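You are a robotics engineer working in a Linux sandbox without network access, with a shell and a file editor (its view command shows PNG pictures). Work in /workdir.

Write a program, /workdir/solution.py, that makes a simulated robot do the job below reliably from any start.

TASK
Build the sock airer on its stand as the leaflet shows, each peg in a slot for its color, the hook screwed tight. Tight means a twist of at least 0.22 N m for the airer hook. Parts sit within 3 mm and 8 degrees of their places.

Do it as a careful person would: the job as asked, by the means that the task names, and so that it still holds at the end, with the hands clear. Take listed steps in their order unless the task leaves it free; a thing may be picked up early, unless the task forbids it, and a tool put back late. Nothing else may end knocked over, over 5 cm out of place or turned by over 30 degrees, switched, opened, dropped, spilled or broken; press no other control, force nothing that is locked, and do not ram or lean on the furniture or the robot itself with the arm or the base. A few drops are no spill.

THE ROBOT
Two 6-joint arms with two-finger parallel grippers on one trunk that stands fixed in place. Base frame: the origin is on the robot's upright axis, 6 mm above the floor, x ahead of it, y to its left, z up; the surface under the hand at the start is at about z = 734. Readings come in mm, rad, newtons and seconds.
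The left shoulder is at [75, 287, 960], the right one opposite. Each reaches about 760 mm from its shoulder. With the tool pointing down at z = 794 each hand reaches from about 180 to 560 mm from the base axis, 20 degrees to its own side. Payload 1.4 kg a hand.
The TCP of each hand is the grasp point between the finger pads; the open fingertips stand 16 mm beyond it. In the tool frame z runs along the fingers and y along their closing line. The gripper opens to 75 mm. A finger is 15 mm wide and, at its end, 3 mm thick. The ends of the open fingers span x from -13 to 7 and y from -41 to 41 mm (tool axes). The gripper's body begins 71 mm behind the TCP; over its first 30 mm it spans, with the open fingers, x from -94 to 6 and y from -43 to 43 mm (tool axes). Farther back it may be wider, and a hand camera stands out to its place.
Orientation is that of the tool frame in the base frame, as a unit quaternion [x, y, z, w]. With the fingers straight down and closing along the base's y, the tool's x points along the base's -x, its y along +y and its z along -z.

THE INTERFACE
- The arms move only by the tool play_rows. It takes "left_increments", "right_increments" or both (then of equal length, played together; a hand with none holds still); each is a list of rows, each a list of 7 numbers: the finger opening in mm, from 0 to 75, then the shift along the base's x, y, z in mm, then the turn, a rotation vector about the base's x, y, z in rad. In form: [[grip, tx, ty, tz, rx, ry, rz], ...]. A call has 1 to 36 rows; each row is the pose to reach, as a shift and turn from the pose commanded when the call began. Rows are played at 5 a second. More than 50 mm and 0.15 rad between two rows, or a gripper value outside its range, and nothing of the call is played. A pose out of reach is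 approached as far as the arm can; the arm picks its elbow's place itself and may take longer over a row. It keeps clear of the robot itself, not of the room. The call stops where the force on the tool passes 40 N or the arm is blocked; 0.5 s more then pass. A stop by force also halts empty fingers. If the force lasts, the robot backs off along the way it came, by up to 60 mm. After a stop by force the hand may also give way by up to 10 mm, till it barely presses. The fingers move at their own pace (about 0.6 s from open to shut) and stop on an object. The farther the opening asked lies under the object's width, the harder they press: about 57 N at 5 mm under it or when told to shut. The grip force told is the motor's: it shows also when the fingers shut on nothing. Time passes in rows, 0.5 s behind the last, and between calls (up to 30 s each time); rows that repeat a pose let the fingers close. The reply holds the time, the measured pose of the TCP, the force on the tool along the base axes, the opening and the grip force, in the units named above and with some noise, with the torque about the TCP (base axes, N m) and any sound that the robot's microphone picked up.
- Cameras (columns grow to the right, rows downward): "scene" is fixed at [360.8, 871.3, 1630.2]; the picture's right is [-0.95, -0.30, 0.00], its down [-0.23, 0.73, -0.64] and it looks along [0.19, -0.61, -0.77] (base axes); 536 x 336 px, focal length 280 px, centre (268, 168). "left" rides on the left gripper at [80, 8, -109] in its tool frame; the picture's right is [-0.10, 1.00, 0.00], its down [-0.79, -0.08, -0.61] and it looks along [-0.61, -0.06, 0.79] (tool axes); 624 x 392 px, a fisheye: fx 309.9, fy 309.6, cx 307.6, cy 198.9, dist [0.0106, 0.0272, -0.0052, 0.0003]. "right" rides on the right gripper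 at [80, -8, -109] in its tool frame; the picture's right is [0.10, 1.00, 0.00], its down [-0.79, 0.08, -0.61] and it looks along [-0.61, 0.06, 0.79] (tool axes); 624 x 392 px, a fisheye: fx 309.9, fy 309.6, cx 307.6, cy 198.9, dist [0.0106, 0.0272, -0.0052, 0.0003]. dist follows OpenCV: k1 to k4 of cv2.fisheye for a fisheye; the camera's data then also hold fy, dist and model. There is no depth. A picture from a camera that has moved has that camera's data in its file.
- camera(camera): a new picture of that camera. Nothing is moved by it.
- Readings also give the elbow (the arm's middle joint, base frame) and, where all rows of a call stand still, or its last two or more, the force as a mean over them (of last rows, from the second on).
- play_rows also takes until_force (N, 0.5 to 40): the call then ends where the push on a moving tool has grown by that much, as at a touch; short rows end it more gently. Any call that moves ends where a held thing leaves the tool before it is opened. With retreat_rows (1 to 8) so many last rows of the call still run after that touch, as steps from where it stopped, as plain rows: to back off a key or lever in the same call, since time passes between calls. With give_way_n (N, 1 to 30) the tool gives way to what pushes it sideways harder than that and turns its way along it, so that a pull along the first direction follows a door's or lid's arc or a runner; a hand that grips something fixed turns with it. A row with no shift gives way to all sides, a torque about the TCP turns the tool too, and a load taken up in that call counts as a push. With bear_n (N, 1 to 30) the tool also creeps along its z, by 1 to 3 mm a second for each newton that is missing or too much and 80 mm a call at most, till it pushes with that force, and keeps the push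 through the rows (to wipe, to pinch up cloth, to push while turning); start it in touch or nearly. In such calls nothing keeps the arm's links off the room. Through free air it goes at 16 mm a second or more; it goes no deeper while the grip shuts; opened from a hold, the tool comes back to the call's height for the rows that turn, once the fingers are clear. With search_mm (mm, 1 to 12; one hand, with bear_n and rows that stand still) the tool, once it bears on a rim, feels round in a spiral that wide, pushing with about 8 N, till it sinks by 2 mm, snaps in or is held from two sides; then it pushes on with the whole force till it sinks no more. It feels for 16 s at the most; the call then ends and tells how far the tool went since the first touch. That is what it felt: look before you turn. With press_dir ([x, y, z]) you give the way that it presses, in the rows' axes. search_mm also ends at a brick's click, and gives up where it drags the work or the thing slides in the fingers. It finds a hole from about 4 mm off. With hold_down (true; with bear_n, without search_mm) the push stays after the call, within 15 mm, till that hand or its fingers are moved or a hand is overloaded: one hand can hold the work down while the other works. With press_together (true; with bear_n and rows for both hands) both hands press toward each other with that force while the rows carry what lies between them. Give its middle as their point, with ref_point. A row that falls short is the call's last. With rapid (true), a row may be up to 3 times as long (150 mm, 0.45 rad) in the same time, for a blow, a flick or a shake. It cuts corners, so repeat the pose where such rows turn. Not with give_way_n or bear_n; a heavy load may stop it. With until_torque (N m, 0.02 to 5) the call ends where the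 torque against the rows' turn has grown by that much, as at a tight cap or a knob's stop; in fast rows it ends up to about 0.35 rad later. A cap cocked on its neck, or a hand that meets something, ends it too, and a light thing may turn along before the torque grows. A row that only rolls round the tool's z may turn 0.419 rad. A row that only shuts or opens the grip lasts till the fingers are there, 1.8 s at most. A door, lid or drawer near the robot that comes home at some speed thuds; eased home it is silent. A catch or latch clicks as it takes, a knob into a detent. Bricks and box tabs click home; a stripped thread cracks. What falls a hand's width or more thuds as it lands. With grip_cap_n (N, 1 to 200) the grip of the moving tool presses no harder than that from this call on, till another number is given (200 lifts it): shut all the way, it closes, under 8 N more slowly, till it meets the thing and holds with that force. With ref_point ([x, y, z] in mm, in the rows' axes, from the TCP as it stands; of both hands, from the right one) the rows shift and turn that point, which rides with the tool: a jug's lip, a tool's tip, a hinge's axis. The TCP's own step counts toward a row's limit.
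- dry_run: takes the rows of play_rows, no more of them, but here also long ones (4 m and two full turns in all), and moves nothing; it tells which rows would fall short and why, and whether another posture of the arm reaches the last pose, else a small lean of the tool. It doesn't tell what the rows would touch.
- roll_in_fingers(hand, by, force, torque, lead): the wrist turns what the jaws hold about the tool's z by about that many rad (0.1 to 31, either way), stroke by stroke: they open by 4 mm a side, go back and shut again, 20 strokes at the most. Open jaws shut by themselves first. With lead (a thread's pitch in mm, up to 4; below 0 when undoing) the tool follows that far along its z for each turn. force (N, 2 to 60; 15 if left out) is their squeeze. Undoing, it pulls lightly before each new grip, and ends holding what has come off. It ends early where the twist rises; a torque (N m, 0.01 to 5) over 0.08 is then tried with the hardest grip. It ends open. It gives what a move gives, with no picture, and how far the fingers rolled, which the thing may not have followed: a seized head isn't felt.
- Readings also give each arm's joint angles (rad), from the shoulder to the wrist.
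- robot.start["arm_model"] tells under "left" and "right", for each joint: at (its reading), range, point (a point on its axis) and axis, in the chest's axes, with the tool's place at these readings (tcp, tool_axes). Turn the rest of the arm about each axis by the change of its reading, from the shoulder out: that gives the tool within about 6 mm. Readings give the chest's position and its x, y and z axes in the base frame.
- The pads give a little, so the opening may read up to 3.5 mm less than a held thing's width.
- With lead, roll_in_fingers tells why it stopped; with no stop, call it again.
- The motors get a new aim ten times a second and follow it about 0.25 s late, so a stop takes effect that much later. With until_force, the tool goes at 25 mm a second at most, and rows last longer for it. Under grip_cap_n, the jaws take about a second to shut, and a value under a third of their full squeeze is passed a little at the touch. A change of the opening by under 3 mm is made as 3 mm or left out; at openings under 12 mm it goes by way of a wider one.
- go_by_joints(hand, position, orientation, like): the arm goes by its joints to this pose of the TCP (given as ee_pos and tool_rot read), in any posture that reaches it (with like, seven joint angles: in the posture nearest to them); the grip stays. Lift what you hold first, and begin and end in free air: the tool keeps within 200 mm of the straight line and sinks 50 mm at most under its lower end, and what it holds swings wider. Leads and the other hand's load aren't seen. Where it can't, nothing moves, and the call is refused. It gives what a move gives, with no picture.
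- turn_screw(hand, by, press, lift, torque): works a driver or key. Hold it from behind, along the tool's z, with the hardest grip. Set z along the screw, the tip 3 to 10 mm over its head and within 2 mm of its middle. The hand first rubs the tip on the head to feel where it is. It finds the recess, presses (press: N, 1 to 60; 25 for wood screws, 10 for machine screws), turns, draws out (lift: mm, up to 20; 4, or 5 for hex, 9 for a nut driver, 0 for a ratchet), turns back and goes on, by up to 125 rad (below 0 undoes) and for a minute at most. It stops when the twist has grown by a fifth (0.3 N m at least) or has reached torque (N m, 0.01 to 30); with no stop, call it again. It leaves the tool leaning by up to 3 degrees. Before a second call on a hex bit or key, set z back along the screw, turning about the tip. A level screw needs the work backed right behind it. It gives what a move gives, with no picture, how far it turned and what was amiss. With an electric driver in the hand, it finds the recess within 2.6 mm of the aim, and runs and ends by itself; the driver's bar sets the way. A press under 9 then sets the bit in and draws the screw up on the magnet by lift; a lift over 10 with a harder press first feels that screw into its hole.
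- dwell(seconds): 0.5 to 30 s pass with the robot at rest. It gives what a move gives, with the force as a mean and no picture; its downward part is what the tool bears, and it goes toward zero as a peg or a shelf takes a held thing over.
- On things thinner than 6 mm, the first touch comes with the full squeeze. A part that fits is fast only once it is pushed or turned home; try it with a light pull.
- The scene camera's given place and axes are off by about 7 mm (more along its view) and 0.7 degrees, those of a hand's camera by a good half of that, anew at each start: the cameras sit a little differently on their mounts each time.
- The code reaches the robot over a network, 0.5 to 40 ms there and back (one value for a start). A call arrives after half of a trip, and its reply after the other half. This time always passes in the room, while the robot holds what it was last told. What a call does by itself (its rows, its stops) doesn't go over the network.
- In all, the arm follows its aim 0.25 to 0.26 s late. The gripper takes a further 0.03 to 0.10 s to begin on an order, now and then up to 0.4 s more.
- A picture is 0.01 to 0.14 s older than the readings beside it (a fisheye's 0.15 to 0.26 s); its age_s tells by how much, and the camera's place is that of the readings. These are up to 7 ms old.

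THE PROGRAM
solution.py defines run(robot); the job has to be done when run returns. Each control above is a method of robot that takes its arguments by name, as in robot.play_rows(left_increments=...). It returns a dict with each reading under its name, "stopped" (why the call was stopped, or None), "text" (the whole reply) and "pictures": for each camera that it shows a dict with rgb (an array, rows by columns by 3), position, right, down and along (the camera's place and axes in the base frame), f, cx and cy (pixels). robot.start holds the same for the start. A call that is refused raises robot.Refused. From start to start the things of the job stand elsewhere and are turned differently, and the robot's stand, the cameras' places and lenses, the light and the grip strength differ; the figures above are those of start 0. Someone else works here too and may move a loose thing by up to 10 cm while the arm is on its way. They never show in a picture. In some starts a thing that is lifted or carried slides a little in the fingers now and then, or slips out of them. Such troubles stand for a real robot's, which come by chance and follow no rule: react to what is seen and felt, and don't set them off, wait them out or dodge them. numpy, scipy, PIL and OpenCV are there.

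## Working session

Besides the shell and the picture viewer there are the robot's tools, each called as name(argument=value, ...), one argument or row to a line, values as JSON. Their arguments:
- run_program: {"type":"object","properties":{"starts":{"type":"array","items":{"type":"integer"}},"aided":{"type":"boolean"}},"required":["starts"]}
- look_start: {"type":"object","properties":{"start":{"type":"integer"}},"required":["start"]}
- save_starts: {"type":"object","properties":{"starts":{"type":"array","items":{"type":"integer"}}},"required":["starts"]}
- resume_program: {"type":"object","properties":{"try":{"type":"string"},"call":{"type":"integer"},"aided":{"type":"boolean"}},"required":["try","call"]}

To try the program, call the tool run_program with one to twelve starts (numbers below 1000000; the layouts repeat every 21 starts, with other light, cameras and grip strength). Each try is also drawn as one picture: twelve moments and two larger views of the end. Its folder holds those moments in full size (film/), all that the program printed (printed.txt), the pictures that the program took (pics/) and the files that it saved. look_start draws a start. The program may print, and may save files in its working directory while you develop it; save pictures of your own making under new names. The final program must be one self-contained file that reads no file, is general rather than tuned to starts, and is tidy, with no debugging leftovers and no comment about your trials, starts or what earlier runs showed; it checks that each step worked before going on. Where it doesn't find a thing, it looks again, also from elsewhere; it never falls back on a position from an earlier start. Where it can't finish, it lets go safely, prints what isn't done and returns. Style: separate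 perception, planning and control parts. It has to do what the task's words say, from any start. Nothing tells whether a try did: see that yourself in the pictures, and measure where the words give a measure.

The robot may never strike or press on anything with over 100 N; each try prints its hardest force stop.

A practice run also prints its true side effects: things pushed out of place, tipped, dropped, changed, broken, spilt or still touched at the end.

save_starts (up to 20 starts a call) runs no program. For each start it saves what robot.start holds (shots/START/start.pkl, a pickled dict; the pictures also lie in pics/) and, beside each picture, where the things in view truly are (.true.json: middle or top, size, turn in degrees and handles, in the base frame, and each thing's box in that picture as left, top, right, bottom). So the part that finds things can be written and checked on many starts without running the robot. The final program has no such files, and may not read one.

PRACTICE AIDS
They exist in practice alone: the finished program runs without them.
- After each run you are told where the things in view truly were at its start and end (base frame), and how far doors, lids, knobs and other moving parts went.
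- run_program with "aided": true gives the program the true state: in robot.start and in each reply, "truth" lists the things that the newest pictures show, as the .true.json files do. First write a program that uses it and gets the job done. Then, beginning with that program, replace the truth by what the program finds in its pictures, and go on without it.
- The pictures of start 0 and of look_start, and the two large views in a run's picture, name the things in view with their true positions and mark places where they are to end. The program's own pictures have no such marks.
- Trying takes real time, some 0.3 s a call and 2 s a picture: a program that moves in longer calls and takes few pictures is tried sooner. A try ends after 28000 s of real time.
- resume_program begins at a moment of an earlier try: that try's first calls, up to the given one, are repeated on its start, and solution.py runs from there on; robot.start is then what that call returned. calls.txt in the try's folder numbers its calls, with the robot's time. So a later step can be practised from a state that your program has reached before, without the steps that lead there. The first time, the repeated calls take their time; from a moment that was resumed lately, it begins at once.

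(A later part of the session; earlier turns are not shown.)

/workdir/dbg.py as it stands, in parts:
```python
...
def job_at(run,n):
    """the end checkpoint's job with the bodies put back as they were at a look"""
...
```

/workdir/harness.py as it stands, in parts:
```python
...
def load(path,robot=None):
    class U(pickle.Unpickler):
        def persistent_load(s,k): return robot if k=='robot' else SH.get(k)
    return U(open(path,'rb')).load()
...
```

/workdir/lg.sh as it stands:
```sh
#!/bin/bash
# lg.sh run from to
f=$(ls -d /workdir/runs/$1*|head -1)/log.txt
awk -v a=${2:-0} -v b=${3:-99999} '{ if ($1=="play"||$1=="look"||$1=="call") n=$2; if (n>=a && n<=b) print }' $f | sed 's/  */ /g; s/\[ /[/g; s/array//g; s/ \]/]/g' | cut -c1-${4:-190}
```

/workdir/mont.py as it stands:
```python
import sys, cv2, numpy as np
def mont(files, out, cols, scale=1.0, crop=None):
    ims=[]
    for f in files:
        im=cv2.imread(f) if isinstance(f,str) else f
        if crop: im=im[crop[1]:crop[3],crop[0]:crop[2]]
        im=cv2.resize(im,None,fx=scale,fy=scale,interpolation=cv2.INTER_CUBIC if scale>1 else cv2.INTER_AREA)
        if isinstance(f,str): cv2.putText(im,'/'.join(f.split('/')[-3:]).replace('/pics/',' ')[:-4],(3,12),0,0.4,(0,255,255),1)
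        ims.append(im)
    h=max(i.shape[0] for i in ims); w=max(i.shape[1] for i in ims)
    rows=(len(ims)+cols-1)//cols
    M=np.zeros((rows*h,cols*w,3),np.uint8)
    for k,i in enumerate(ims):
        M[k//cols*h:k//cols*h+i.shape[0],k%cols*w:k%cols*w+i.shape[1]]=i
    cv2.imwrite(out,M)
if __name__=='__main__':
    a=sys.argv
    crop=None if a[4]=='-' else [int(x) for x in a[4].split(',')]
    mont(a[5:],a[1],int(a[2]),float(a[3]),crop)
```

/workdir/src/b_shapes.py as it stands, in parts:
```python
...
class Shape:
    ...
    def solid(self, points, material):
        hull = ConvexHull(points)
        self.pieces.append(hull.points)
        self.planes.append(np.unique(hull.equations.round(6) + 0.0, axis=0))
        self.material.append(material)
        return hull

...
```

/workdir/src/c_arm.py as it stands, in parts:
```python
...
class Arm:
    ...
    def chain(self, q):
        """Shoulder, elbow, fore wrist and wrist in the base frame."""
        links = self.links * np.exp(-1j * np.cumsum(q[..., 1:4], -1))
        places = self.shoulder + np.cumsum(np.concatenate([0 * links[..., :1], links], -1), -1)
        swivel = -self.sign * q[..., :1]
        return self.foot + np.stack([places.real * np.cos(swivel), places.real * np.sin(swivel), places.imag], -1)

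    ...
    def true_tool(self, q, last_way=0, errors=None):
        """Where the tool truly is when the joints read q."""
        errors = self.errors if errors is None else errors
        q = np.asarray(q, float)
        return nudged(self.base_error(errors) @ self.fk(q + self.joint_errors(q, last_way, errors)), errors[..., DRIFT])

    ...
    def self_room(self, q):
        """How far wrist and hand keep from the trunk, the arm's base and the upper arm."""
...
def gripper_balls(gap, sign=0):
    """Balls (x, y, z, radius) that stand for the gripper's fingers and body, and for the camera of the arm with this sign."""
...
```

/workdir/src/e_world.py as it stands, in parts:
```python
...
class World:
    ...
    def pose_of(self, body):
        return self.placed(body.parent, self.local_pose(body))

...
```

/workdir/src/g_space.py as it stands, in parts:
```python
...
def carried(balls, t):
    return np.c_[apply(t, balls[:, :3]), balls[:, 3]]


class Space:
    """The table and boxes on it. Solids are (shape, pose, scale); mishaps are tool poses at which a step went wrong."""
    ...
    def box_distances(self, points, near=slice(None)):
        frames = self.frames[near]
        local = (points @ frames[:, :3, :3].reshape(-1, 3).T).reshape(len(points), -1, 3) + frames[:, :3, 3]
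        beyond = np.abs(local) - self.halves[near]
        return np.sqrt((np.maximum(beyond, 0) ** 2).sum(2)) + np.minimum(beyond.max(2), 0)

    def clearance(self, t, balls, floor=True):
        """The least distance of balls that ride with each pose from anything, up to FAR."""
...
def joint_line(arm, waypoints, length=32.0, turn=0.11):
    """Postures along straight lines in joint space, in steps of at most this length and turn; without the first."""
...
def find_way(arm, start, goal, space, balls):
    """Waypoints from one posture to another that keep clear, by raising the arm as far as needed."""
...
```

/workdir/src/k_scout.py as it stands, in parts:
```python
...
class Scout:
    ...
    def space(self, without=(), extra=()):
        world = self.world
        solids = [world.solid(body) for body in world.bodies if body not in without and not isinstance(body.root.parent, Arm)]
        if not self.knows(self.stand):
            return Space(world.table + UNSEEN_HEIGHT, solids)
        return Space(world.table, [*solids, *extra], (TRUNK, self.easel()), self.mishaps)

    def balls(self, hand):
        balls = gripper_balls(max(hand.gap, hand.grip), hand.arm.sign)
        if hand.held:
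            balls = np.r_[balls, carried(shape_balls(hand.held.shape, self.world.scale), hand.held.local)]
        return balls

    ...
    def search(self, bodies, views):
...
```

run_program(
  starts=[10,84,97,100],
  aided=true,
)

```text
start 10: the program ran to its end; ended at 1124 s after 663 calls; force stops 0; side effects: none; picture: runs/053_start10/film.png
truly, at the start (base frame, mm): airer spine middle [458.0, 428.0, 761.0], turned 176.0 degrees; cross bar middle [506.0, 522.0, 744.0], turned -16.0 degrees; cross bar middle [418.0, 381.0, 744.0], turned 176.0 degrees; cross bar middle [459.0, 666.0, 744.0], turned -22.0 degrees; cover strip middle [625.0, -210.0, 743.0], turned 84.0 degrees; red hanging peg middle [452.0, -170.0, 779.0], turned -93.0 degrees; red hanging peg middle [361.0, -114.0, 779.0], turned -93.0 degrees; yellow hanging peg middle [317.0, -60.0, 779.0], turned -93.0 degrees; yellow hanging peg middle [311.0, -162.0, 779.0], turned -93.0 degrees; yellow hanging peg middle [355.0, -215.0, 779.0], turned -93.0 degrees; yellow hanging peg middle [411.0, -66.0, 779.0], turned -93.0 degrees; yellow hanging peg middle [405.0, -168.0, 779.0], turned -93.0 degrees; yellow hanging peg middle [449.0, -221.0, 779.0], turned -93.0 degrees; blue hanging peg middle [314.0, -111.0, 779.0], turned -93.0 degrees; blue hanging peg middle [308.0, -213.0, 779.0], turned -93.0 degrees; blue hanging peg middle [364.0, -63.0, 779.0], turned -93.0 degrees
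truly, at the end (base frame, mm): airer spine middle [482.0, 179.0, 831.0], turned 86.0 degrees; cross bar middle [482.0, 179.0, 828.0], turned -4.0 degrees; cross bar middle [476.0, 85.0, 828.0], turned 175.0 degrees; cross bar middle [489.0, 273.0, 828.0], turned -4.0 degrees; cover strip middle [483.0, 179.0, 838.0], turned 86.0 degrees; red hanging peg middle [452.0, -170.0, 779.0], turned -93.0 degrees; red hanging peg middle [361.0, -114.0, 779.0], turned -93.0 degrees; yellow hanging peg middle [317.0, -60.0, 779.0], turned -93.0 degrees; yellow hanging peg middle [311.0, -162.0, 779.0], turned -93.0 degrees; yellow hanging peg middle [355.0, -215.0, 779.0], turned -93.0 degrees; yellow hanging peg middle [411.0, -66.0, 779.0], turned -93.0 degrees; yellow hanging peg middle [405.0, -168.0, 779.0], turned -93.0 degrees; yellow hanging peg middle [449.0, -221.0, 779.0], turned -93.0 degrees; blue hanging peg middle [314.0, -111.0, 779.0], turned -93.0 degrees; blue hanging peg middle [308.0, -213.0, 779.0], turned -93.0 degrees; blue hanging peg middle [364.0, -63.0, 779.0], turned -93.0 degrees

start 84: the program ran to its end; ended at 1307 s after 732 calls; force stops 0; side effects: none; picture: runs/053_start84/film.png
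truly, at the start (base frame, mm): airer spine middle [574.0, 265.0, 758.0], turned -25.0 degrees; cross bar middle [584.0, 619.0, 740.0], turned -18.0 degrees; cross bar middle [648.0, 400.0, 740.0], turned 9.0 degrees; cross bar middle [592.0, 511.0, 740.0], turned 5.0 degrees; cover strip middle [648.0, 19.0, 739.0], turned -120.0 degrees; red hanging peg middle [446.0, -175.0, 777.0], turned -96.0 degrees; yellow hanging peg middle [402.0, -117.0, 777.0], turned -96.0 degrees; yellow hanging peg middle [391.0, -224.0, 777.0], turned -96.0 degrees; yellow hanging peg middle [435.0, -282.0, 777.0], turned -96.0 degrees; yellow hanging peg middle [490.0, -234.0, 777.0], turned -96.0 degrees; yellow hanging peg middle [534.0, -292.0, 777.0], turned -96.0 degrees; blue hanging peg middle [396.0, -170.0, 777.0], turned -96.0 degrees; blue hanging peg middle [385.0, -277.0, 777.0], turned -96.0 degrees; blue hanging peg middle [451.0, -122.0, 777.0], turned -96.0 degrees; blue hanging peg middle [440.0, -229.0, 777.0], turned -96.0 degrees; blue hanging peg middle [495.0, -181.0, 777.0], turned -96.0 degrees
truly, at the end (base frame, mm): airer spine middle [581.0, 111.0, 832.0], turned -96.0 degrees; cross bar middle [592.0, 209.0, 829.0], turned -8.0 degrees; cross bar middle [570.0, 12.0, 829.0], turned -8.0 degrees; cross bar middle [581.0, 111.0, 829.0], turned -7.0 degrees; cover strip middle [580.0, 111.0, 840.0], turned -96.0 degrees; red hanging peg middle [539.0, -239.0, 777.0], turned -96.0 degrees; red hanging peg middle [446.0, -175.0, 777.0], turned -96.0 degrees; yellow hanging peg middle [402.0, -117.0, 777.0], turned -96.0 degrees; yellow hanging peg middle [391.0, -224.0, 777.0], turned -96.0 degrees; yellow hanging peg middle [435.0, -282.0, 777.0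], turned -96.0 degrees; yellow hanging peg middle [501.0, -127.0, 777.0], turned -96.0 degrees; yellow hanging peg middle [490.0, -234.0, 777.0], turned -96.0 degrees; yellow hanging peg middle [534.0, -292.0, 777.0], turned -96.0 degrees; blue hanging peg middle [396.0, -170.0, 777.0], turned -96.0 degrees; blue hanging peg middle [385.0, -277.0, 777.0], turned -96.0 degrees; blue hanging peg middle [451.0, -122.0, 777.0], turned -96.0 degrees

start 97: the program ran to its end; ended at 1276 s after 719 calls; force stops 0; side effects: none; picture: runs/053_start97/film.png
truly, at the start (base frame, mm): airer spine middle [567.0, 216.0, 753.0], turned 14.0 degrees; cross bar middle [539.0, 317.0, 736.0], turned -8.0 degrees; cross bar middle [568.0, 385.0, 736.0], turned -2.0 degrees; cross bar middle [514.0, 457.0, 736.0], turned -170.0 degrees; cover strip middle [429.0, 39.0, 735.0], turned 65.0 degrees; red hanging peg middle [547.0, -322.0, 771.0], turned -92.0 degrees; red hanging peg middle [454.0, -267.0, 771.0], turned -92.0 degrees; yellow hanging peg middle [409.0, -214.0, 771.0], turned -92.0 degrees; yellow hanging peg middle [404.0, -316.0, 771.0], turned -92.0 degrees; yellow hanging peg middle [450.0, -369.0, 771.0], turned -92.0 degrees; yellow hanging peg middle [503.0, -218.0, 771.0], turned -92.0 degrees; yellow hanging peg middle [499.0, -320.0, 771.0], turned -92.0 degrees; yellow hanging peg middle [544.0, -373.0, 771.0], turned -92.0 degrees; blue hanging peg middle [407.0, -265.0, 771.0], turned -92.0 degrees; blue hanging peg middle [402.0, -367.0, 771.0], turned -92.0 degrees; blue hanging peg middle [456.0, -216.0, 771.0], turned -92.0 degrees
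truly, at the end (base frame, mm): airer spine middle [570.0, 28.0, 824.0], turned -93.0 degrees; cross bar middle [570.0, 28.0, 821.0], turned -4.0 degrees; cross bar middle [574.0, 123.0, 821.0], turned -4.0 degrees; cross bar middle [565.0, -66.0, 821.0], turned 175.0 degrees; cover strip middle [569.0, 29.0, 831.0], turned 87.0 degrees; red hanging peg middle [547.0, -322.0, 771.0], turned -92.0 degrees; red hanging peg middle [454.0, -267.0, 771.0], turned -92.0 degrees; yellow hanging peg middle [409.0, -214.0, 771.0], turned -92.0 degrees; yellow hanging peg middle [404.0, -316.0, 771.0], turned -92.0 degrees; yellow hanging peg middle [450.0, -369.0, 771.0], turned -92.0 degrees; yellow hanging peg middle [503.0, -218.0, 771.0], turned -92.0 degrees; yellow hanging peg middle [499.0, -320.0, 771.0], turned -92.0 degrees; yellow hanging peg middle [544.0, -373.0, 771.0], turned -92.0 degrees; blue hanging peg middle [407.0, -265.0, 771.0], turned -92.0 degrees; blue hanging peg middle [402.0, -367.0, 771.0], turned -92.0 degrees; blue hanging peg middle [456.0, -216.0, 771.0], turned -92.0 degrees

start 100: the program ran to its end; ended at 2153 s after 1144 calls; force stops 2, the hardest at 40 N; side effects: none; picture: runs/053_start100/film.png
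truly, at the start (base frame, mm): airer spine middle [576.0, 228.0, 768.0], turned 175.0 degrees; cross bar middle [632.0, 325.0, 751.0], turned -6.0 degrees; cross bar middle [596.0, 403.0, 751.0], turned -2.0 degrees; cross bar middle [624.0, 557.0, 751.0], turned -17.0 degrees; cover strip middle [643.0, -210.0, 751.0], turned -99.0 degrees; red hanging peg middle [546.0, -296.0, 787.0], turned -95.0 degrees; red hanging peg middle [455.0, -236.0, 787.0], turned -95.0 degrees; yellow hanging peg middle [412.0, -180.0, 787.0], turned -95.0 degrees; yellow hanging peg middle [402.0, -283.0, 787.0], turned -95.0 degrees; yellow hanging peg middle [445.0, -339.0, 787.0], turned -95.0 degrees; yellow hanging peg middle [507.0, -188.0, 787.0], turned -95.0 degrees; yellow hanging peg middle [498.0, -292.0, 787.0], turned -95.0 degrees; yellow hanging peg middle [541.0, -348.0, 787.0], turned -95.0 degrees; blue hanging peg middle [407.0, -231.0, 787.0], turned -95.0 degrees; blue hanging peg middle [397.0, -335.0, 787.0], turned -95.0 degrees; blue hanging peg middle [459.0, -184.0, 787.0], turned -95.0 degrees
truly, at the end (base frame, mm): airer spine middle [586.0, 53.0, 840.0], turned -96.0 degrees; cross bar middle [595.0, 148.0, 837.0], turned -5.0 degrees; cross bar middle [586.0, 53.0, 837.0], turned -7.0 degrees; cross bar middle [576.0, -43.0, 837.0], turned -6.0 degrees; cover strip middle [586.0, 53.0, 848.0], turned -96.0 degrees; red hanging peg middle [546.0, -296.0, 787.0], turned -95.0 degrees; red hanging peg middle [455.0, -236.0, 787.0], turned -95.0 degrees; yellow hanging peg middle [412.0, -180.0, 787.0], turned -95.0 degrees; yellow hanging peg middle [402.0, -283.0, 787.0], turned -95.0 degrees; yellow hanging peg middle [445.0, -339.0, 787.0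], turned -95.0 degrees; yellow hanging peg middle [507.0, -188.0, 787.0], turned -95.0 degrees; yellow hanging peg middle [498.0, -292.0, 787.0], turned -95.0 degrees; yellow hanging peg middle [541.0, -348.0, 787.0], turned -95.0 degrees; blue hanging peg middle [407.0, -231.0, 787.0], turned -95.0 degrees; blue hanging peg middle [397.0, -335.0, 787.0], turned -95.0 degrees; blue hanging peg middle [459.0, -184.0, 787.0], turned -95.0 degrees
```

```bash
cd /workdir; cat > t102.py <<'EOF'
"""tightening sequences"""
import glob,re,sys,numpy as np
for f in sorted(sum([glob.glob(f'runs/{r}*/log.txt') for r in sys.argv[1:]],[])):
    print('==',f[5:-8]);tw=[];off=[];gap=[]
    for l in open(f):
        if l.startswith('   twist'):
            tw.append(round(100*float(l.split()[1])));gap.append(l.split()[2]);off.append(np.array(re.search(r'\[(.*)\]',l).group(1).split(),float))
        elif l.startswith(('PROBE','PRINT','   loop','Trace')) or 'crack' in l:
            if tw: print('  tw',*tw,'gap',gap[0],gap[-1],'off',np.abs(off).max(0).round().astype(int));tw=[];off=[];gap=[]
            if l.startswith('PROBE') and 'before' not in l or 'Trying' in l or 'crack' in l or 'Trace' in l: print(' ',l.strip().replace('PROBE ','').replace('.0,',',')[:110])
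EOF
python3 t102.py 053
```

```text
== 053_start10
  PRINT 310 Trying again: the fingers did not get round the cover strip
  tw 11 15 35 22 30 40 22 28 35 27 15 13 29 22 30 24 35 40 49 gap 27.1 26.2 off [2 3 1 0 0 1]
  after True model 33 (-3, 0) (86, 0) 537
  END model -10 (-3, 0) (86, 0) 543
  BACK 50 model 62 (46, 0) (87, 0) 558
  tw 8 18 21 38 24 17 15 24 38 35 35 34 56 gap 26.5 26.0 off [2 3 1 1 1 1]
  after True model 50 (-5, 0) (86, 0) 581
  END model -8 (-5, 0) (86, 0) 587
  BACK 75 model 56 (49, 0) (87, 0) 600
  tw 31 34 19 29 42 32 44 gap 25.8 26.0 off [1 3 0 1 0 1]
  after True model 48 (-4, 0) (86, 0) 618
  END model -7 (-4, 0) (86, 0) 624
  BACK 100 model 94 (95, 0) (87, 0) 639
  tw 10 31 32 33 35 31 31 38 50 gap 26.0 26.0 off [2 2 2 0 0 1]
  after True model 72 - (86, 0) 657
  END model -8 - (86, 0) 663
== 053_start100
  PRINT 69 Trying again: the right arm fell short
  PRINT 498 Trying again: the cross bar is not where it was
  tw 0 4 3 -12 -2 -2 10 -1 4 1 3 5 16 1 1 1 7 -1 3 5 2 2 4 3 gap 26.4 26.6 off [2 1 2 0 0 0]
  after False model -119 - (-95, 1) 835
  tw -1 3 1 5 3 0 4 1 0 5 3 1 3 3 -1 2 3 -1 3 5 8 4 7 3 5 7 7 3 6 7 gap 26.6 26.6 off [2 3 4 1 2 1]
  after False model 22 - (-95, 2) 970
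  tw 48 43 49 gap 27.0 27.0 off [1 1 1 0 0 1]
  after True model 115 - (-95, 3) 1013
  END model 106 - (-95, 0) 1019
  BACK 50 model 128 - (-95, 0) 1033
  tw 15 13 11 15 18 24 19 21 30 29 30 32 33 52 48 gap 27.7 27.8 off [1 1 2 0 0 1]
  after True model 121 - (-96, 0) 1059
  END model 86 - (-96, 0) 1065
  BACK 75 model -167 - (-95, 0) 1079
  tw 31 24 35 30 39 39 40 gap 26.4 26.4 off [2 2 2 0 0 1]
  after True model 151 - (-96, 1) 1095
  END model 96 - (-96, 0) 1101
  BACK 100 model -175 - (-95, 0) 1116
  tw 21 19 32 33 30 23 34 40 34 43 42 gap 26.2 26.3 off [1 2 1 0 1 1]
  after True model -167 - (-96, 0) 1138
  END model 83 - (-96, 0) 1144
== 053_start84
  PRINT 111 Trying again: the fingers did not get round the cover strip
  tw 7 10 14 15 16 12 15 7 10 -1 14 12 18 30 17 19 35 17 35 53 24 43 gap 28.8 27.3 off [2 3 3 0 1 1]
  after True model -139 - (-96, 0) 585
  END model 98 - (-96, 0) 591
  BACK 50 model -165 - (-96, 0) 604
  tw 11 14 15 17 23 23 28 27 47 34 42 gap 27.0 27.3 off [2 1 3 1 1 1]
  after True model -160 (-23, 0) (-96, 0) 624
  END model 153 (-23, 0) (-96, 0) 630
  BACK 75 model -118 (51, 0) (-95, 0) 645
  tw 1 18 17 19 41 23 18 22 18 24 21 8 10 14 5 10 18 23 40 35 30 35 36 54 gap 28.5 27.3 off [2 2 2 0 1 1]
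  after True model -136 - (-97, 0) 677
  END model 154 - (-96, 0) 683
  BACK 100 model -95 (54, 0) (-96, 0) 697
  tw 7 35 12 15 14 9 14 10 12 12 14 15 39 26 19 22 33 33 30 60 gap 28.5 27.3 off [1 2 2 1 1 1]
  after True model -137 - (-97, 0) 726
  END model 153 - (-96, 0) 732
== 053_start97
  PRINT 149 Trying again: the cross bar is not where it was
  tw 14 10 16 10 21 7 21 32 12 19 22 24 23 29 27 31 33 33 34 41 47 gap 26.6 25.9 off [2 2 1 1 2 1]
  after True model -125 - (-93, 0) 547
  END model 157 - (-93, 0) 553
  BACK 50 model -163 (-173, 0) (-92, 0) 566
  tw 19 19 26 22 48 32 36 47 40 gap 25.9 26.3 off [0 1 1 0 0 1]
  after True model -179 (159, 0) (-93, 0) 587
  END model 154 (159, 0) (-93, 0) 593
  BACK 75 model -125 (-127, 0) (-92, 0) 608
  tw 15 24 25 23 23 25 52 37 56 gap 25.5 25.5 off [2 3 1 0 1 1]
  after True model -121 - (-93, 0) 626
  END model 162 - (-93, 0) 632
  BACK 100 model -93 (-110, 0) (-92, 0) 650
  tw 25 16 48 28 35 30 30 24 32 22 17 26 11 19 28 20 13 15 25 16 25 22 36 29 15 14 27 19 24 22 20 gap 27.4 25.9 off [2 2 2 1 1 1]
  after False model -147 - (-93, 0) 697
  tw 26 36 55 57 gap 26.3 26.3 off [1 1 1 0 0 2]
  after True model 142 (148, 0) (-93, 0) 713
  END model 151 (148, 0) (-93, 0) 719
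```

```bash
cd /workdir && grep -n "passed its limit" runs/053_start100/log.txt | cut -c1-120; ./lg.sh 053_start100 60 71 150 | grep -v truth | cut -c1-150; echo ...; ./lg.sh 053_start100 1003 1019 130 | grep -v truth; echo; ./lg.sh 053_start84 555 591 130 | grep -E "loop|PROBE|until"
```

```text
1052:  call 809 play_rows stopped in row 36 (left hand): the force on the tool passed its limit at 40 N (the readings ar
1226:  call 938 play_rows stopped in row 31 (left hand): the force on the tool passed its limit at 40 N (the readings ar
 look 60 l 0.93 
unsure 2.890828214716422
 play 61 27 6.4s tool [163.8 555.7 1027.4] f [-0. 0. 0.6] tw -0.02/0.02 F [0.3 -1.2 -0.7] gap 75.0 
 play 62 36 51.5s tool [480.6 12. 867.8] f [-1.4 -1.5 1.2] tw 0.03/-0.03 F [0.5 0.3 1.2] gap 75.0 
 look 63 r 0.89 
unsure 1.5806326797097305
 play 64 35 7.9s tool [524.6 58. 866.3] f [0.4 0. 0.2] tw 0.00/-0.00 F [-0.8 -0.5 0.1] gap 75.0 
 look 65 r 0.90 
unsure 1.4716219630131118
 play 66 15 3.8s tool [430.7 -56.7 858.7] f [-2.3 -1.4 2.7] tw 0.02/-0.02 F [1. 1.1 -0.2] gap 75.0 
 look 67 r 0.88 
route hook inf []
push [633.8 4.8 745.1] [30.3 -17.5 0.] True right
 play 68 17 10.1s tool [567.7 3.1 828.6] f [21.5 15.3 -16.] tw -0.05/0.05 F [-22.6 -15.8 17.7] gap 0.0 
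realigned [-0.1 -0.4 0. 1.6 -1.8 -0.1]
PRINT 69 Trying again: the right arm fell short
 play 70 4 1.3s tool [562.6 3.7 865.4] f [-0.5 -0.4 0.2] tw 0.01/-0.01 F [-1.4 0.1 -0.9] gap 0.0 
route hook inf []
push [633.8 4.8 745.1] [30.3 -17.5 0.] True right
 play 71 10 8.3s tool [629.4 -5. 788.3] f [0.9 1. -0.8] tw -0.02/0.02 F [0.8 0.2 1.3] gap 0.0 
...
 look 1003 l 0.81 spine:57/0.51/14/0.86 d4.1
 loop 30 0.25 z 36.4
 play 1004 3 1.8s tool [574.6 46.3 876.7] f [0.9 -0.2 -0.4] tw 0.00/-0.00 F [3.8 -3.5 0.] gap 57.8 
 look 1005 l 0.74 spine:55/0.45/8/0.62 d1.7
 loop 30 0.28 z 36.4
 play 1006 1 1.1s tool [573. 47.3 868.1] f [0.1 0. -0.2] tw -0.02/0.02 F [2.8 -1.8 -0.2] gap 57.8 
 play 1007 3 1.8s tool [572.2 49.3 867.9] f [1.5 -0.4 -1.] tw 0.05/-0.05 F [-0.5 0.7 -0.6] gap 27.0 
 call 1008 play_rows stopped in row 8 (left hand): the torque grew by the amount asked; the commanded pose is now the measured one
 play 1008 53 3.2s tool [568.5 51.5 867.8] f [1.5 -1.1 -0.6] tw -0.01/0.01 F [-1.5 1.1 0.6] gap 27.0 {'until_torque': 0.2} 
PROBE before model 115 - (-95.0, 3) 1009
 play 1010 2 0.9s tool [569.5 52.5 868.4] f [1.1 -0.3 -2.4] tw 0.48/-0.48 F [3.5 -3.9 1.9] gap 27.0 
 twist 0.48 27.0 [-0.3 1.3 -0.6 0.2 0.2 1.2]
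 play 1011 1 0.7s tool [569. 52.3 867.7] f [0.7 -0.3 -2.8] tw 0.43/-0.43 F [-0.2 -1.4 2.3] gap 27.0 
 twist 0.43 27.0 [-0.7 0.7 -1.3 0.3 -0.1 0.9]
 play 1012 1 0.7s tool [568.9 52.5 868.3] f [0.3 -0.5 -2.8] tw 0.49/-0.49 F [2.1 -2.5 1.9] gap 27.0 
 twist 0.49 27.0 [-0.8 0.6 -0.7 0.3 -0. 0.5]
PROBE after True model 115 - (-95.0, 3) 1013
 play 1014 1 0.8s tool [569.5 52.5 868.4] f [0.3 -0. -0.8] tw 0.00/-0.00 F [0.8 0.4 0.4] gap 27.0 
 play 1015 3 1.3s tool [567.8 54.1 867.1] f [0.2 -0.3 -0.9] tw 0.00/-0.00 F [0.9 -0.3 1.1] gap 57.8 
 look 1016 l 0.72 cover:126/0.54/17/0.59 d0.9
 loop 14 0.18 z 36.5
 play 1017 4 1.6s tool [564.2 59.6 897.1] f [1.3 -0.9 0.1] tw 0.05/-0.05 F [3.7 -4.4 -0.3] gap 58.0 
 look 1018 l 0.81 spine:98/0.69/29/0.86 d2.7
seat [0.1 -0. -0.2 0. 0. 0.1]
PROBE END model 106 - (-95.0, 0) 1019
strokes left 52.000000000044764 [276. 396.]
realigned [0.1 0. 0.1 -0. -0. 0.]

 loop -8 0.15 z 37.0
 play 561 61 8.5s tool [566.3 112.8 863.8] f [0. -0.3 -0.1] tw -0.04/0.04 F [0. 0.3 0.1] gap 28.8 {'until_torque': 0.2} 
PROBE before model -139 (-8.0, 0) (-95.0, 0) 562
PROBE after True model -139 - (-96.0, 0) 585
 loop -28 0.15 z 36.3
PROBE END model 98 - (-96.0, 0) 591
```

```bash
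cd /workdir && ./lg.sh 053_start100 803 812 135 | grep -v truth; echo; ./lg.sh 053_start100 934 941 135 | grep -v truth; grep -E "^(68|809|938) " runs/053_start100/calls.txt | cut -c1-200; python3 - <<'EOF'
import sys;sys.path.insert(0,'/workdir')
from dbg import *
np.set_printoptions(precision=2)
for f in sorted(glob.glob('runs/053_start100/dbg/*.pkl')):
    n=int(f[-8:-4])
    if n in (67,) or 810<n<814 or 938<n<943:
        W,arm,post,pic=load(f);print(n,post.q,arm.self_room(post.q))
print(arm.low,arm.high)
EOF
sed -n '/^def find_way/,/^def posture_at/p' src/g_space.py; grep -n "def joint_line" -A12 src/*.py | cut -d- -f3-; grep -n "def wire_contrast" -A16 src/f_detect.py | cut -d- -f2-
```

```text
 play 803 1 0.7s tool [583. 66.6 874.3] f [-0.1 -0.1 -0.9] tw 0.03/-0.03 F [-0.2 0.7 0.8] gap 27.6 
 play 804 3 1.5s tool [582.2 66.8 874.4] f [0. -0.2 -0.8] tw -0.04/0.04 F [-0.2 0.3 0.4] gap 57.6 
 play 805 21 4.8s tool [573. 46.4 875.1] f [0.4 0. -0.2] tw -0.04/0.04 F [4.6 -4.1 -1.] gap 57.6 
 look 806 l 0.75 spine:53/0.49/7/0.57 d7.6
 loop 18 0.28 z 40.5
 play 807 1 1.8s tool [572.3 46. 873.7] f [-0.5 0.1 0.] tw -0.01/0.01 F [-0.4 -0.6 0.8] gap 57.6 
 play 808 3 1.8s tool [574.6 44.6 874.3] f [-1.1 0.5 0.1] tw -0.01/0.01 F [0.9 -0.5 0.6] gap 26.6 
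 call 809 play_rows stopped in row 36 (left hand): the force on the tool passed its limit at 40 N (the readings are from after the stop
 play 809 53 12.7s tool [576.7 61.5 874.3] f [-0.6 -0.3 -0.4] tw -0.02/0.02 F [0.6 0.3 0.4] gap 26.5 {'until_torque': 0.2} 
PROBE before model -119 - (-95.0, 0) 810
 play 811 2 1.0s tool [575.4 65.3 866.8] f [-0.2 0.1 -2.] tw 0.00/-0.00 F [-0.6 -0.2 0.8] gap 26.4 
 twist 0.00 26.4 [0.7 0.9 -1.3 -0. 0.1 0.]
 play 812 1 0.7s tool [575.3 65.8 867.2] f [-0.5 0.3 -1.5] tw 0.04/-0.04 F [-0.7 -1. -0.6] gap 26.5 
 twist 0.04 26.5 [0.2 1. -0.9 0. 0.1 0.3]

 play 934 1 0.7s tool [573.9 48.5 874.2] f [1.1 -1.2 -2.1] tw 0.01/-0.01 F [-1.7 0.8 0.5] gap 58.6 
 play 935 1 0.7s tool [573.1 48.8 872.1] f [1.5 -1.3 -2.3] tw 0.00/-0.00 F [-1. 1.4 0.5] gap 58.6 
 play 936 1 0.8s tool [573.5 47.4 871.7] f [0.9 -1.2 -1.9] tw 0.00/-0.00 F [3.8 -4.3 1.1] gap 58.6 
 play 937 3 1.5s tool [575.4 45.4 871.5] f [0.3 -0.9 -2.] tw -0.01/0.01 F [-0.4 0.9 0.7] gap 27.0 
 call 938 play_rows stopped in row 31 (left hand): the force on the tool passed its limit at 40 N (the readings are from after the stop
 play 938 53 11.4s tool [577.1 59.1 873.4] f [-0.2 -1.3 2.4] tw 0.00/-0.00 F [0.2 1.3 -2.4] gap 26.6 {'until_torque': 0.2} 
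PROBE before model 22 - (-95.0, 1) 939
 play 940 4 1.5s tool [574.9 63.5 865.7] f [0.6 -0.4 -1.9] tw -0.01/0.01 F [-6.2 0.9 6.9] gap 26.6 
 twist -0.01 26.6 [0.6 2. -3.4 0.3 0.9 0.6]
 play 941 1 0.7s tool [575.1 64. 866.8] f [-0.1 -0.1 -0.9] tw 0.03/-0.03 F [-0.1 -1.6 3.9] gap 26.6 
 twist 0.03 26.6 [0.6 2.3 -2.3 0.3 0.6 0.6]
68 170.2 s play_rows
809 1617.0 s play_rows
938 1875.6 s play_rows
67 [ 0.57  0.28  2.31 -0.41  1.54 -0.01] 130.89071841734943
939 [ 0.39  0.7   1.57 -0.    1.4  -0.13] 161.19744218461778
[-2.58 -1.54  0.2  -1.54  0.03 -2.06] [3.02 2.06 3.05 1.54 3.11 2.06]
def find_way(arm, start, goal, space, balls):
    """Waypoints from one posture to another that keep clear, by raising the arm as far as needed."""
    def room_at(postures):
        return np.minimum(space.clearance(arm.true_tool(postures), balls), arm.self_room(postures))

    ends = room_at(np.array([start, goal]))
    places = arm.fk(np.array([start, goal]))[:, :3, 3]

    def raised(q, height, back):
        t = arm.fk(q)
        inward = (arm.foot - t[:3, 3]) * (1, 1, 0)
        back = np.clip(norm(inward) - 340, 0, back)
        for extra in range(0, 130, 10):
            via = arm.ik(shifted(t, Z * height + unit(inward) * (back + extra)))
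            if via[2] > min(q[2], 0.55):
                break
        return np.clip(via, arm.low + 0.03, arm.high - 0.03)

    def spare(waypoints):
        path = joint_line(arm, waypoints, 16, 0.08)
        away = np.linalg.norm(arm.fk(path)[:, None, :3, 3] - places, axis=2)
        needed = np.minimum(24, (np.minimum(ends, 24) - 4 + 0.2 * away).min(1))
        room = room_at(path)
        return (room - needed).min() - 100 * (room.min() < min(3, ends.min() - 3))

    def ways_out(q):
        steps = arm.ik(shifted(arm.fk(q), np.vstack([ring(radius, 0) for radius in (30, 65, 110)])))
        return [[q, step, raised(step, space.floor + 260 - arm.fk(q)[2, 3], 0)] for step in [q, *steps[arm.slack(steps) > 0]]]

    def ways():
        yield [start, goal]
        for top, back in ((25, 0), (60, 0), (100, 20), (150, 40), (100, 110), (210, 60)):
            yield [start, *(raised(q, places[:, 2].max() + top - place[2], back) for q, place in zip((start, goal), places)), goal]
        yield max(ways_out(start), key=spare) + max(ways_out(goal), key=spare)[::-1]

    best = (-25, None)
    for waypoints in ways():
        best = max(best, (spare(waypoints), waypoints), key=lambda way: way[0])
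        if best[0] >= 0:
            break
    return best[1]


def posture_at(arm, azimuth, radius, height, pitch, roll=0.0):
src/g_space.py:57:def joint_line(arm, waypoints, length=32.0, turn=0.11):
    """Postures along straight lines in joint space, in steps of at most this length and turn; without the first."""
    path = []
    for a, b in zip(waypoints[:-1], waypoints[1:]):
        t = arm.fk(np.linspace(a, b, 9))
        spin = np.arccos(np.clip((np.einsum('nij,nij->n', t[1:, :3, :3], t[:-1, :3, :3]) - 1) / 2, -1, 1))
        steps = 8 * max(np.linalg.norm(np.diff(t[:, :3, 3], axis=0), axis=1).max() / length, spin.max() / turn)
        path.append(np.linspace(a, b, max(1, math.ceil(steps)) + 1)[1:])
    return np.concatenate(path)


def find_way(arm, start, goal, space, balls):
    """Waypoints from one posture to another that keep clear, by raising the arm as far as needed."""
130:    def wire_contrast(self, places, scale):
        """For each pose of the hook, how much a thin line stands out where its wire would be."""
        wire = scale * np.concatenate([np.linspace(a, b, 3, endpoint=False) for a, b in zip(WIRE[:-1], WIRE[1:])])
        points = np.array([apply(t, wire) for t in places])
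        across = unit(np.cross(np.gradient(points, axis=1), points - self.camera[:3, 3]))
        left, a, b, c, right = (self.picture.sample(self.picture.features, self.pixels(points + d * across))
                                for d in (-4.5, -1.1, 0, 1.1, 4.5))
        contrast = np.mean([np.minimum(*(np.linalg.norm(v - side, axis=-1) for side in (left, right))) for v in (a, b, c)], 0)
        contrast = np.clip(contrast - 0.7 * np.linalg.norm(left - right, axis=-1), 0, 0.1)
        return (np.sqrt(contrast) * self.shows(points)).mean(1)

    def hole_contrast(self, places, scale):
        """For each pose of the hook, whether the knob's hole shows dark where it should."""
        points = np.array([apply(t, scale * np.r_[ring(2, 0, 6), ring(9, 0, 6)]) for t in places])
        lightness = self.picture.sample(self.picture.features, self.pixels(points))[..., 0]
        facing = np.array([t[:3, 2] @ unit(t[:3, 3] - self.camera[:3, 3]) for t in places])
        darkness = np.median(lightness[:, 6:], axis=1) - lightness[:, :6].min(1)
```

```bash
cd /workdir && python3 - <<'EOF'
import sys;sys.path.insert(0,'/workdir')
from dbg import *
np.set_printoptions(precision=2)
r=job_at('053_start100',67);J=r[0] if isinstance(r,tuple) else r
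W0,arm0,p0,pic=load('runs/053_start100/dbg/0067.pkl');W1,arm1,p1,pic1=load('runs/053_start100/dbg/0072.pkl')
W=J.world;arm=W.arms['right'];sp=J.space();balls=gripper_balls(75,arm.sign)
print(p0.q,p1.q,W.pose_of(J.stand)[:3,3],POST_TOP)
way=find_way(arm,p0.q,p1.q,sp,balls);print(len(way))
path=joint_line(arm,way)
for q in path:
    t=arm.true_tool(q);b=carried(balls,t);d=sp.box_distances(b[:,:3]);d=d.min(-1) if d.ndim>1 else d;k=np.argmin(d-b[:,3])
    print(t[:3,3].round(),q,'clear %.0f self %.0f'%(sp.clearance(t,balls),arm.self_room(q)),balls[k].round(),arm.chain(q)[1:].round().astype(int).tolist())
cv2.imwrite('v/m.png',np.hstack([pic['rgb'],pic1['rgb']])[...,::-1])
EOF
sed -n '/^def gripper_balls/,/^class Space/p' src/g_space.py | head -24
```

```text
Traceback (most recent call last):
  File "<stdin>", line 4, in <module>
  File "/workdir/dbg.py", line 30, in job_at
    J,_=load(f'/workdir/runs/{run}/ck_end.pkl');W,arm,post,pic=load(f'/workdir/runs/{run}/dbg/{n:04d}.pkl')
        ~~~~^^^^^^^^^^^^^^^^^^^^^^^^^^^^^^^^^^^
  File "/workdir/harness.py", line 34, in load
    return U(open(path,'rb')).load()
             ~~~~^^^^^^^^^^^
FileNotFoundError: [Errno 2] No such file or directory: '/workdir/runs/053_start100/ck_end.pkl'
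```

View /workdir/v/m.png

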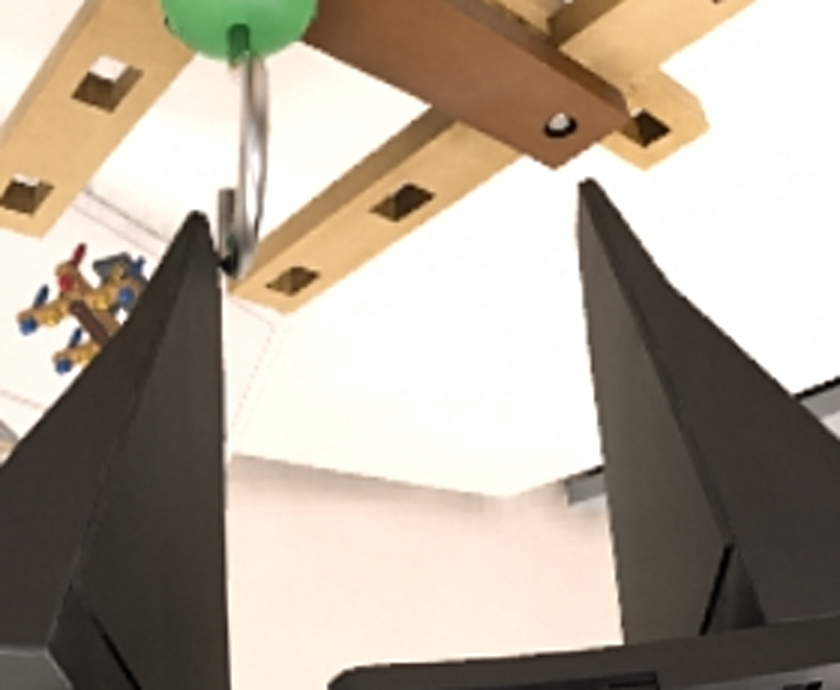

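```bash
cd /workdir && python3 - <<'EOF'
import sys;sys.path.insert(0,'/workdir')
from dbg import *
np.set_printoptions(precision=2)
W,arm,p0,pic=load('runs/053_start100/dbg/0067.pkl');W1,arm1,p1,pic1=load('runs/053_start100/dbg/0072.pkl')
sp=Space(W.table,[W.solid(b) for b in W.bodies]);balls=gripper_balls(75,arm.sign)
way=find_way(arm,p0.q,p1.q,sp,balls);print(len(way))
path=joint_line(arm,way)
for q in path:
    t=arm.true_tool(q)
    print(t[:3,3].round(),q,'clear %.0f self %.0f'%(sp.clearance(t,balls),arm.self_room(q)))
EOF
sed -n '/^def gripper_balls/,/^class Space/p' src/g_space.py | head -16; grep -h "^   play" runs/05*/log.txt | awk '{t=$4; sub("s","",t); if (t/$3>0.9 && $3>8) print}' | cut -c1-70 | head -8;  grep -h "^   play" runs/05*/log.txt | wc -l; grep -c "fell short" runs/04[5-9]*/log.txt runs/05*/log.txt | grep -v ":0"
```

```text
2
[444. -48. 856.] [ 0.56  0.34  2.22 -0.37  1.51  0.09] clear 60 self 140
[457. -40. 853.] [ 0.54  0.4   2.14 -0.33  1.49  0.18] clear 60 self 148
[471. -32. 850.] [ 0.52  0.45  2.05 -0.28  1.47  0.27] clear 60 self 154
[484. -25. 847.] [ 0.51  0.51  1.97 -0.24  1.45  0.36] clear 60 self 158
[497. -18. 843.] [ 0.49  0.57  1.88 -0.2   1.42  0.45] clear 52 self 161
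[510. -13. 839.] [ 0.48  0.63  1.8  -0.15  1.4   0.54] clear 42 self 161
[524.  -8. 835.] [ 0.46  0.69  1.71 -0.11  1.38  0.63] clear 32 self 161
[536.  -4. 831.] [ 0.44  0.75  1.63 -0.07  1.36  0.72] clear 24 self 161
[549.  -1. 826.] [ 0.43  0.81  1.54 -0.02  1.34  0.81] clear 17 self 161
[562.   1. 821.] [0.41 0.87 1.46 0.02 1.31 0.9 ] clear 12 self 161
[574.   3. 816.] [0.4  0.93 1.38 0.06 1.29 0.99] clear 7 self 161
[586.   3. 811.] [0.38 0.98 1.29 0.1  1.27 1.08] clear 3 self 161
[597.   3. 806.] [0.36 1.04 1.21 0.15 1.25 1.17] clear 0 self 161
[608.   1. 800.] [0.35 1.1  1.12 0.19 1.22 1.27] clear -2 self 161
[619.  -1. 794.] [0.33 1.16 1.04 0.23 1.2  1.36] clear -3 self 161
[628.  -4. 788.] [0.32 1.22 0.95 0.28 1.18 1.45] clear -4 self 161
   play 46 15 16.5s tool [614.6 -86.9 864.2] f [ 1.2  0.6 -1.1] tw 0.1
   play 49 31 38.7s tool [602.   24.5 910.6] f [ 0.6 -0.4 -0.7] tw 0.0
   play 60 33 42.7s tool [574.2 -25.4 904. ] f [-0.8 -0.1  0.4] tw 0.1
   play 82 34 59.6s tool [512.7 -65.3 867.8] f [-0.3  0.2  0.7] tw -0.
   play 115 32 52.5s tool [402.1 -37.3 869.3] f [-0.2 -0.1  0.2] tw -0
   play 122 29 34.2s tool [ 449.4 -135.1  898. ] f [-0.1  0.3 -0.3] tw
   play 151 42 87.2s tool [550.2 -73.6 869.7] f [ 1.  -0.6 -1.5] tw -0
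   play 154 33 37.2s tool [ 693.  -103.2  786.8] f [ 1.3  0.1 -1.2] tw
11867
runs/053_start100/log.txt:1
```

```bash
cd /workdir && grep -h "def gripper_balls" -A20 src/*.py; python3 - <<'EOF'
import sys;sys.path.insert(0,'/workdir')
from dbg import *
np.set_printoptions(precision=2)
W,arm,p0,pic=load('runs/053_start100/dbg/0067.pkl');W1,arm1,p1,pic1=load('runs/053_start100/dbg/0072.pkl')
sp=Space(W.table,[W.solid(b) for b in W.bodies]);balls=gripper_balls(0,arm.sign)
print([int(sp.clearance(arm.true_tool(q),balls)) for q in joint_line(arm,[p0.q,p1.q])])
EOF
grep -n "\.grip = \|self.balls(" src/*.py | cut -c1-150
```

```text
def gripper_balls(gap, sign=0):
    """Balls (x, y, z, radius) that stand for the gripper's fingers and body, and for the camera of the arm with this sign."""
    balls = []
    for z in (14, 10, 5, 0, -6, -13, -21, -30, -40, -52, -66):
        front, back = np.interp(z, (-66, -18, 14), (-82, -31, -4.5)), np.interp(z, (-66, 0, 14), (0, 5, 4))
        radius = np.interp(z, (-66, -50, -14, 14), (14, 12, 3.8, 1.5))
        for x in np.linspace(front, back, 2 + int((back - front) / (radius + 3))):
            balls += [(x, side * (gap / 2 + radius), z, radius) for side in (-1, 1)]
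    balls += [(x, y, -84, 16) for x in (-82, -63, -44, -25, -6) for y in (-36, -18, 0, 18, 36)]
    balls += [(-44, 0, -122, 40), (-44, 0, -170, 42), (86, 9 * sign, -117, 21)]
    balls += [(x, sign * (x + 44) / 14, -120, 7) for x in range(0, 65, 9)]
    return np.array(balls)
[60, 59, 60, 60, 47, 33, 19, 6, -2, -9, -12, -14, -13, -8, -2, 5]
src/j_control.py:26:        self.reply, self.grip = robot.start, FULL_GAP
src/j_control.py:109:        self.grip = float(np.clip(gap, 0, FULL_GAP))
src/k_scout.py:89:        way = find_way(hand.arm, hand.q, q, self.space(), self.balls(hand))
src/k_scout.py:136:        space, balls = self.space(), self.balls(hand)
src/k_scout.py:151:                if space.clearance(tool, self.balls(hand)) > 35 and tool[2, 3] > world.table + UNSEEN_HEIGHT:
src/k_scout.py:158:            hand.grip = hand.grip if hand.held else FULL_GAP
src/k_scout.py:248:        options = options[self.space().clearance(arm.true_tool(options), self.balls(hand)) > 45]
src/l_worker.py:67:        hand.grip = min(FULL_GAP, gap)
src/l_worker.py:101:            if hand.arm.slack(q) > 0.03 and self.space().clearance(hand.arm.true_tool(q), self.balls(hand)) > 12:
src/l_worker.py:217:        hand.grip = 0.0
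src/l_worker.py:312:        hand.grip = width + HOOK_PLAY
src/m_builder.py:205:            if self.space().clearance(hand.tool, self.balls(hand)) < 20:
```

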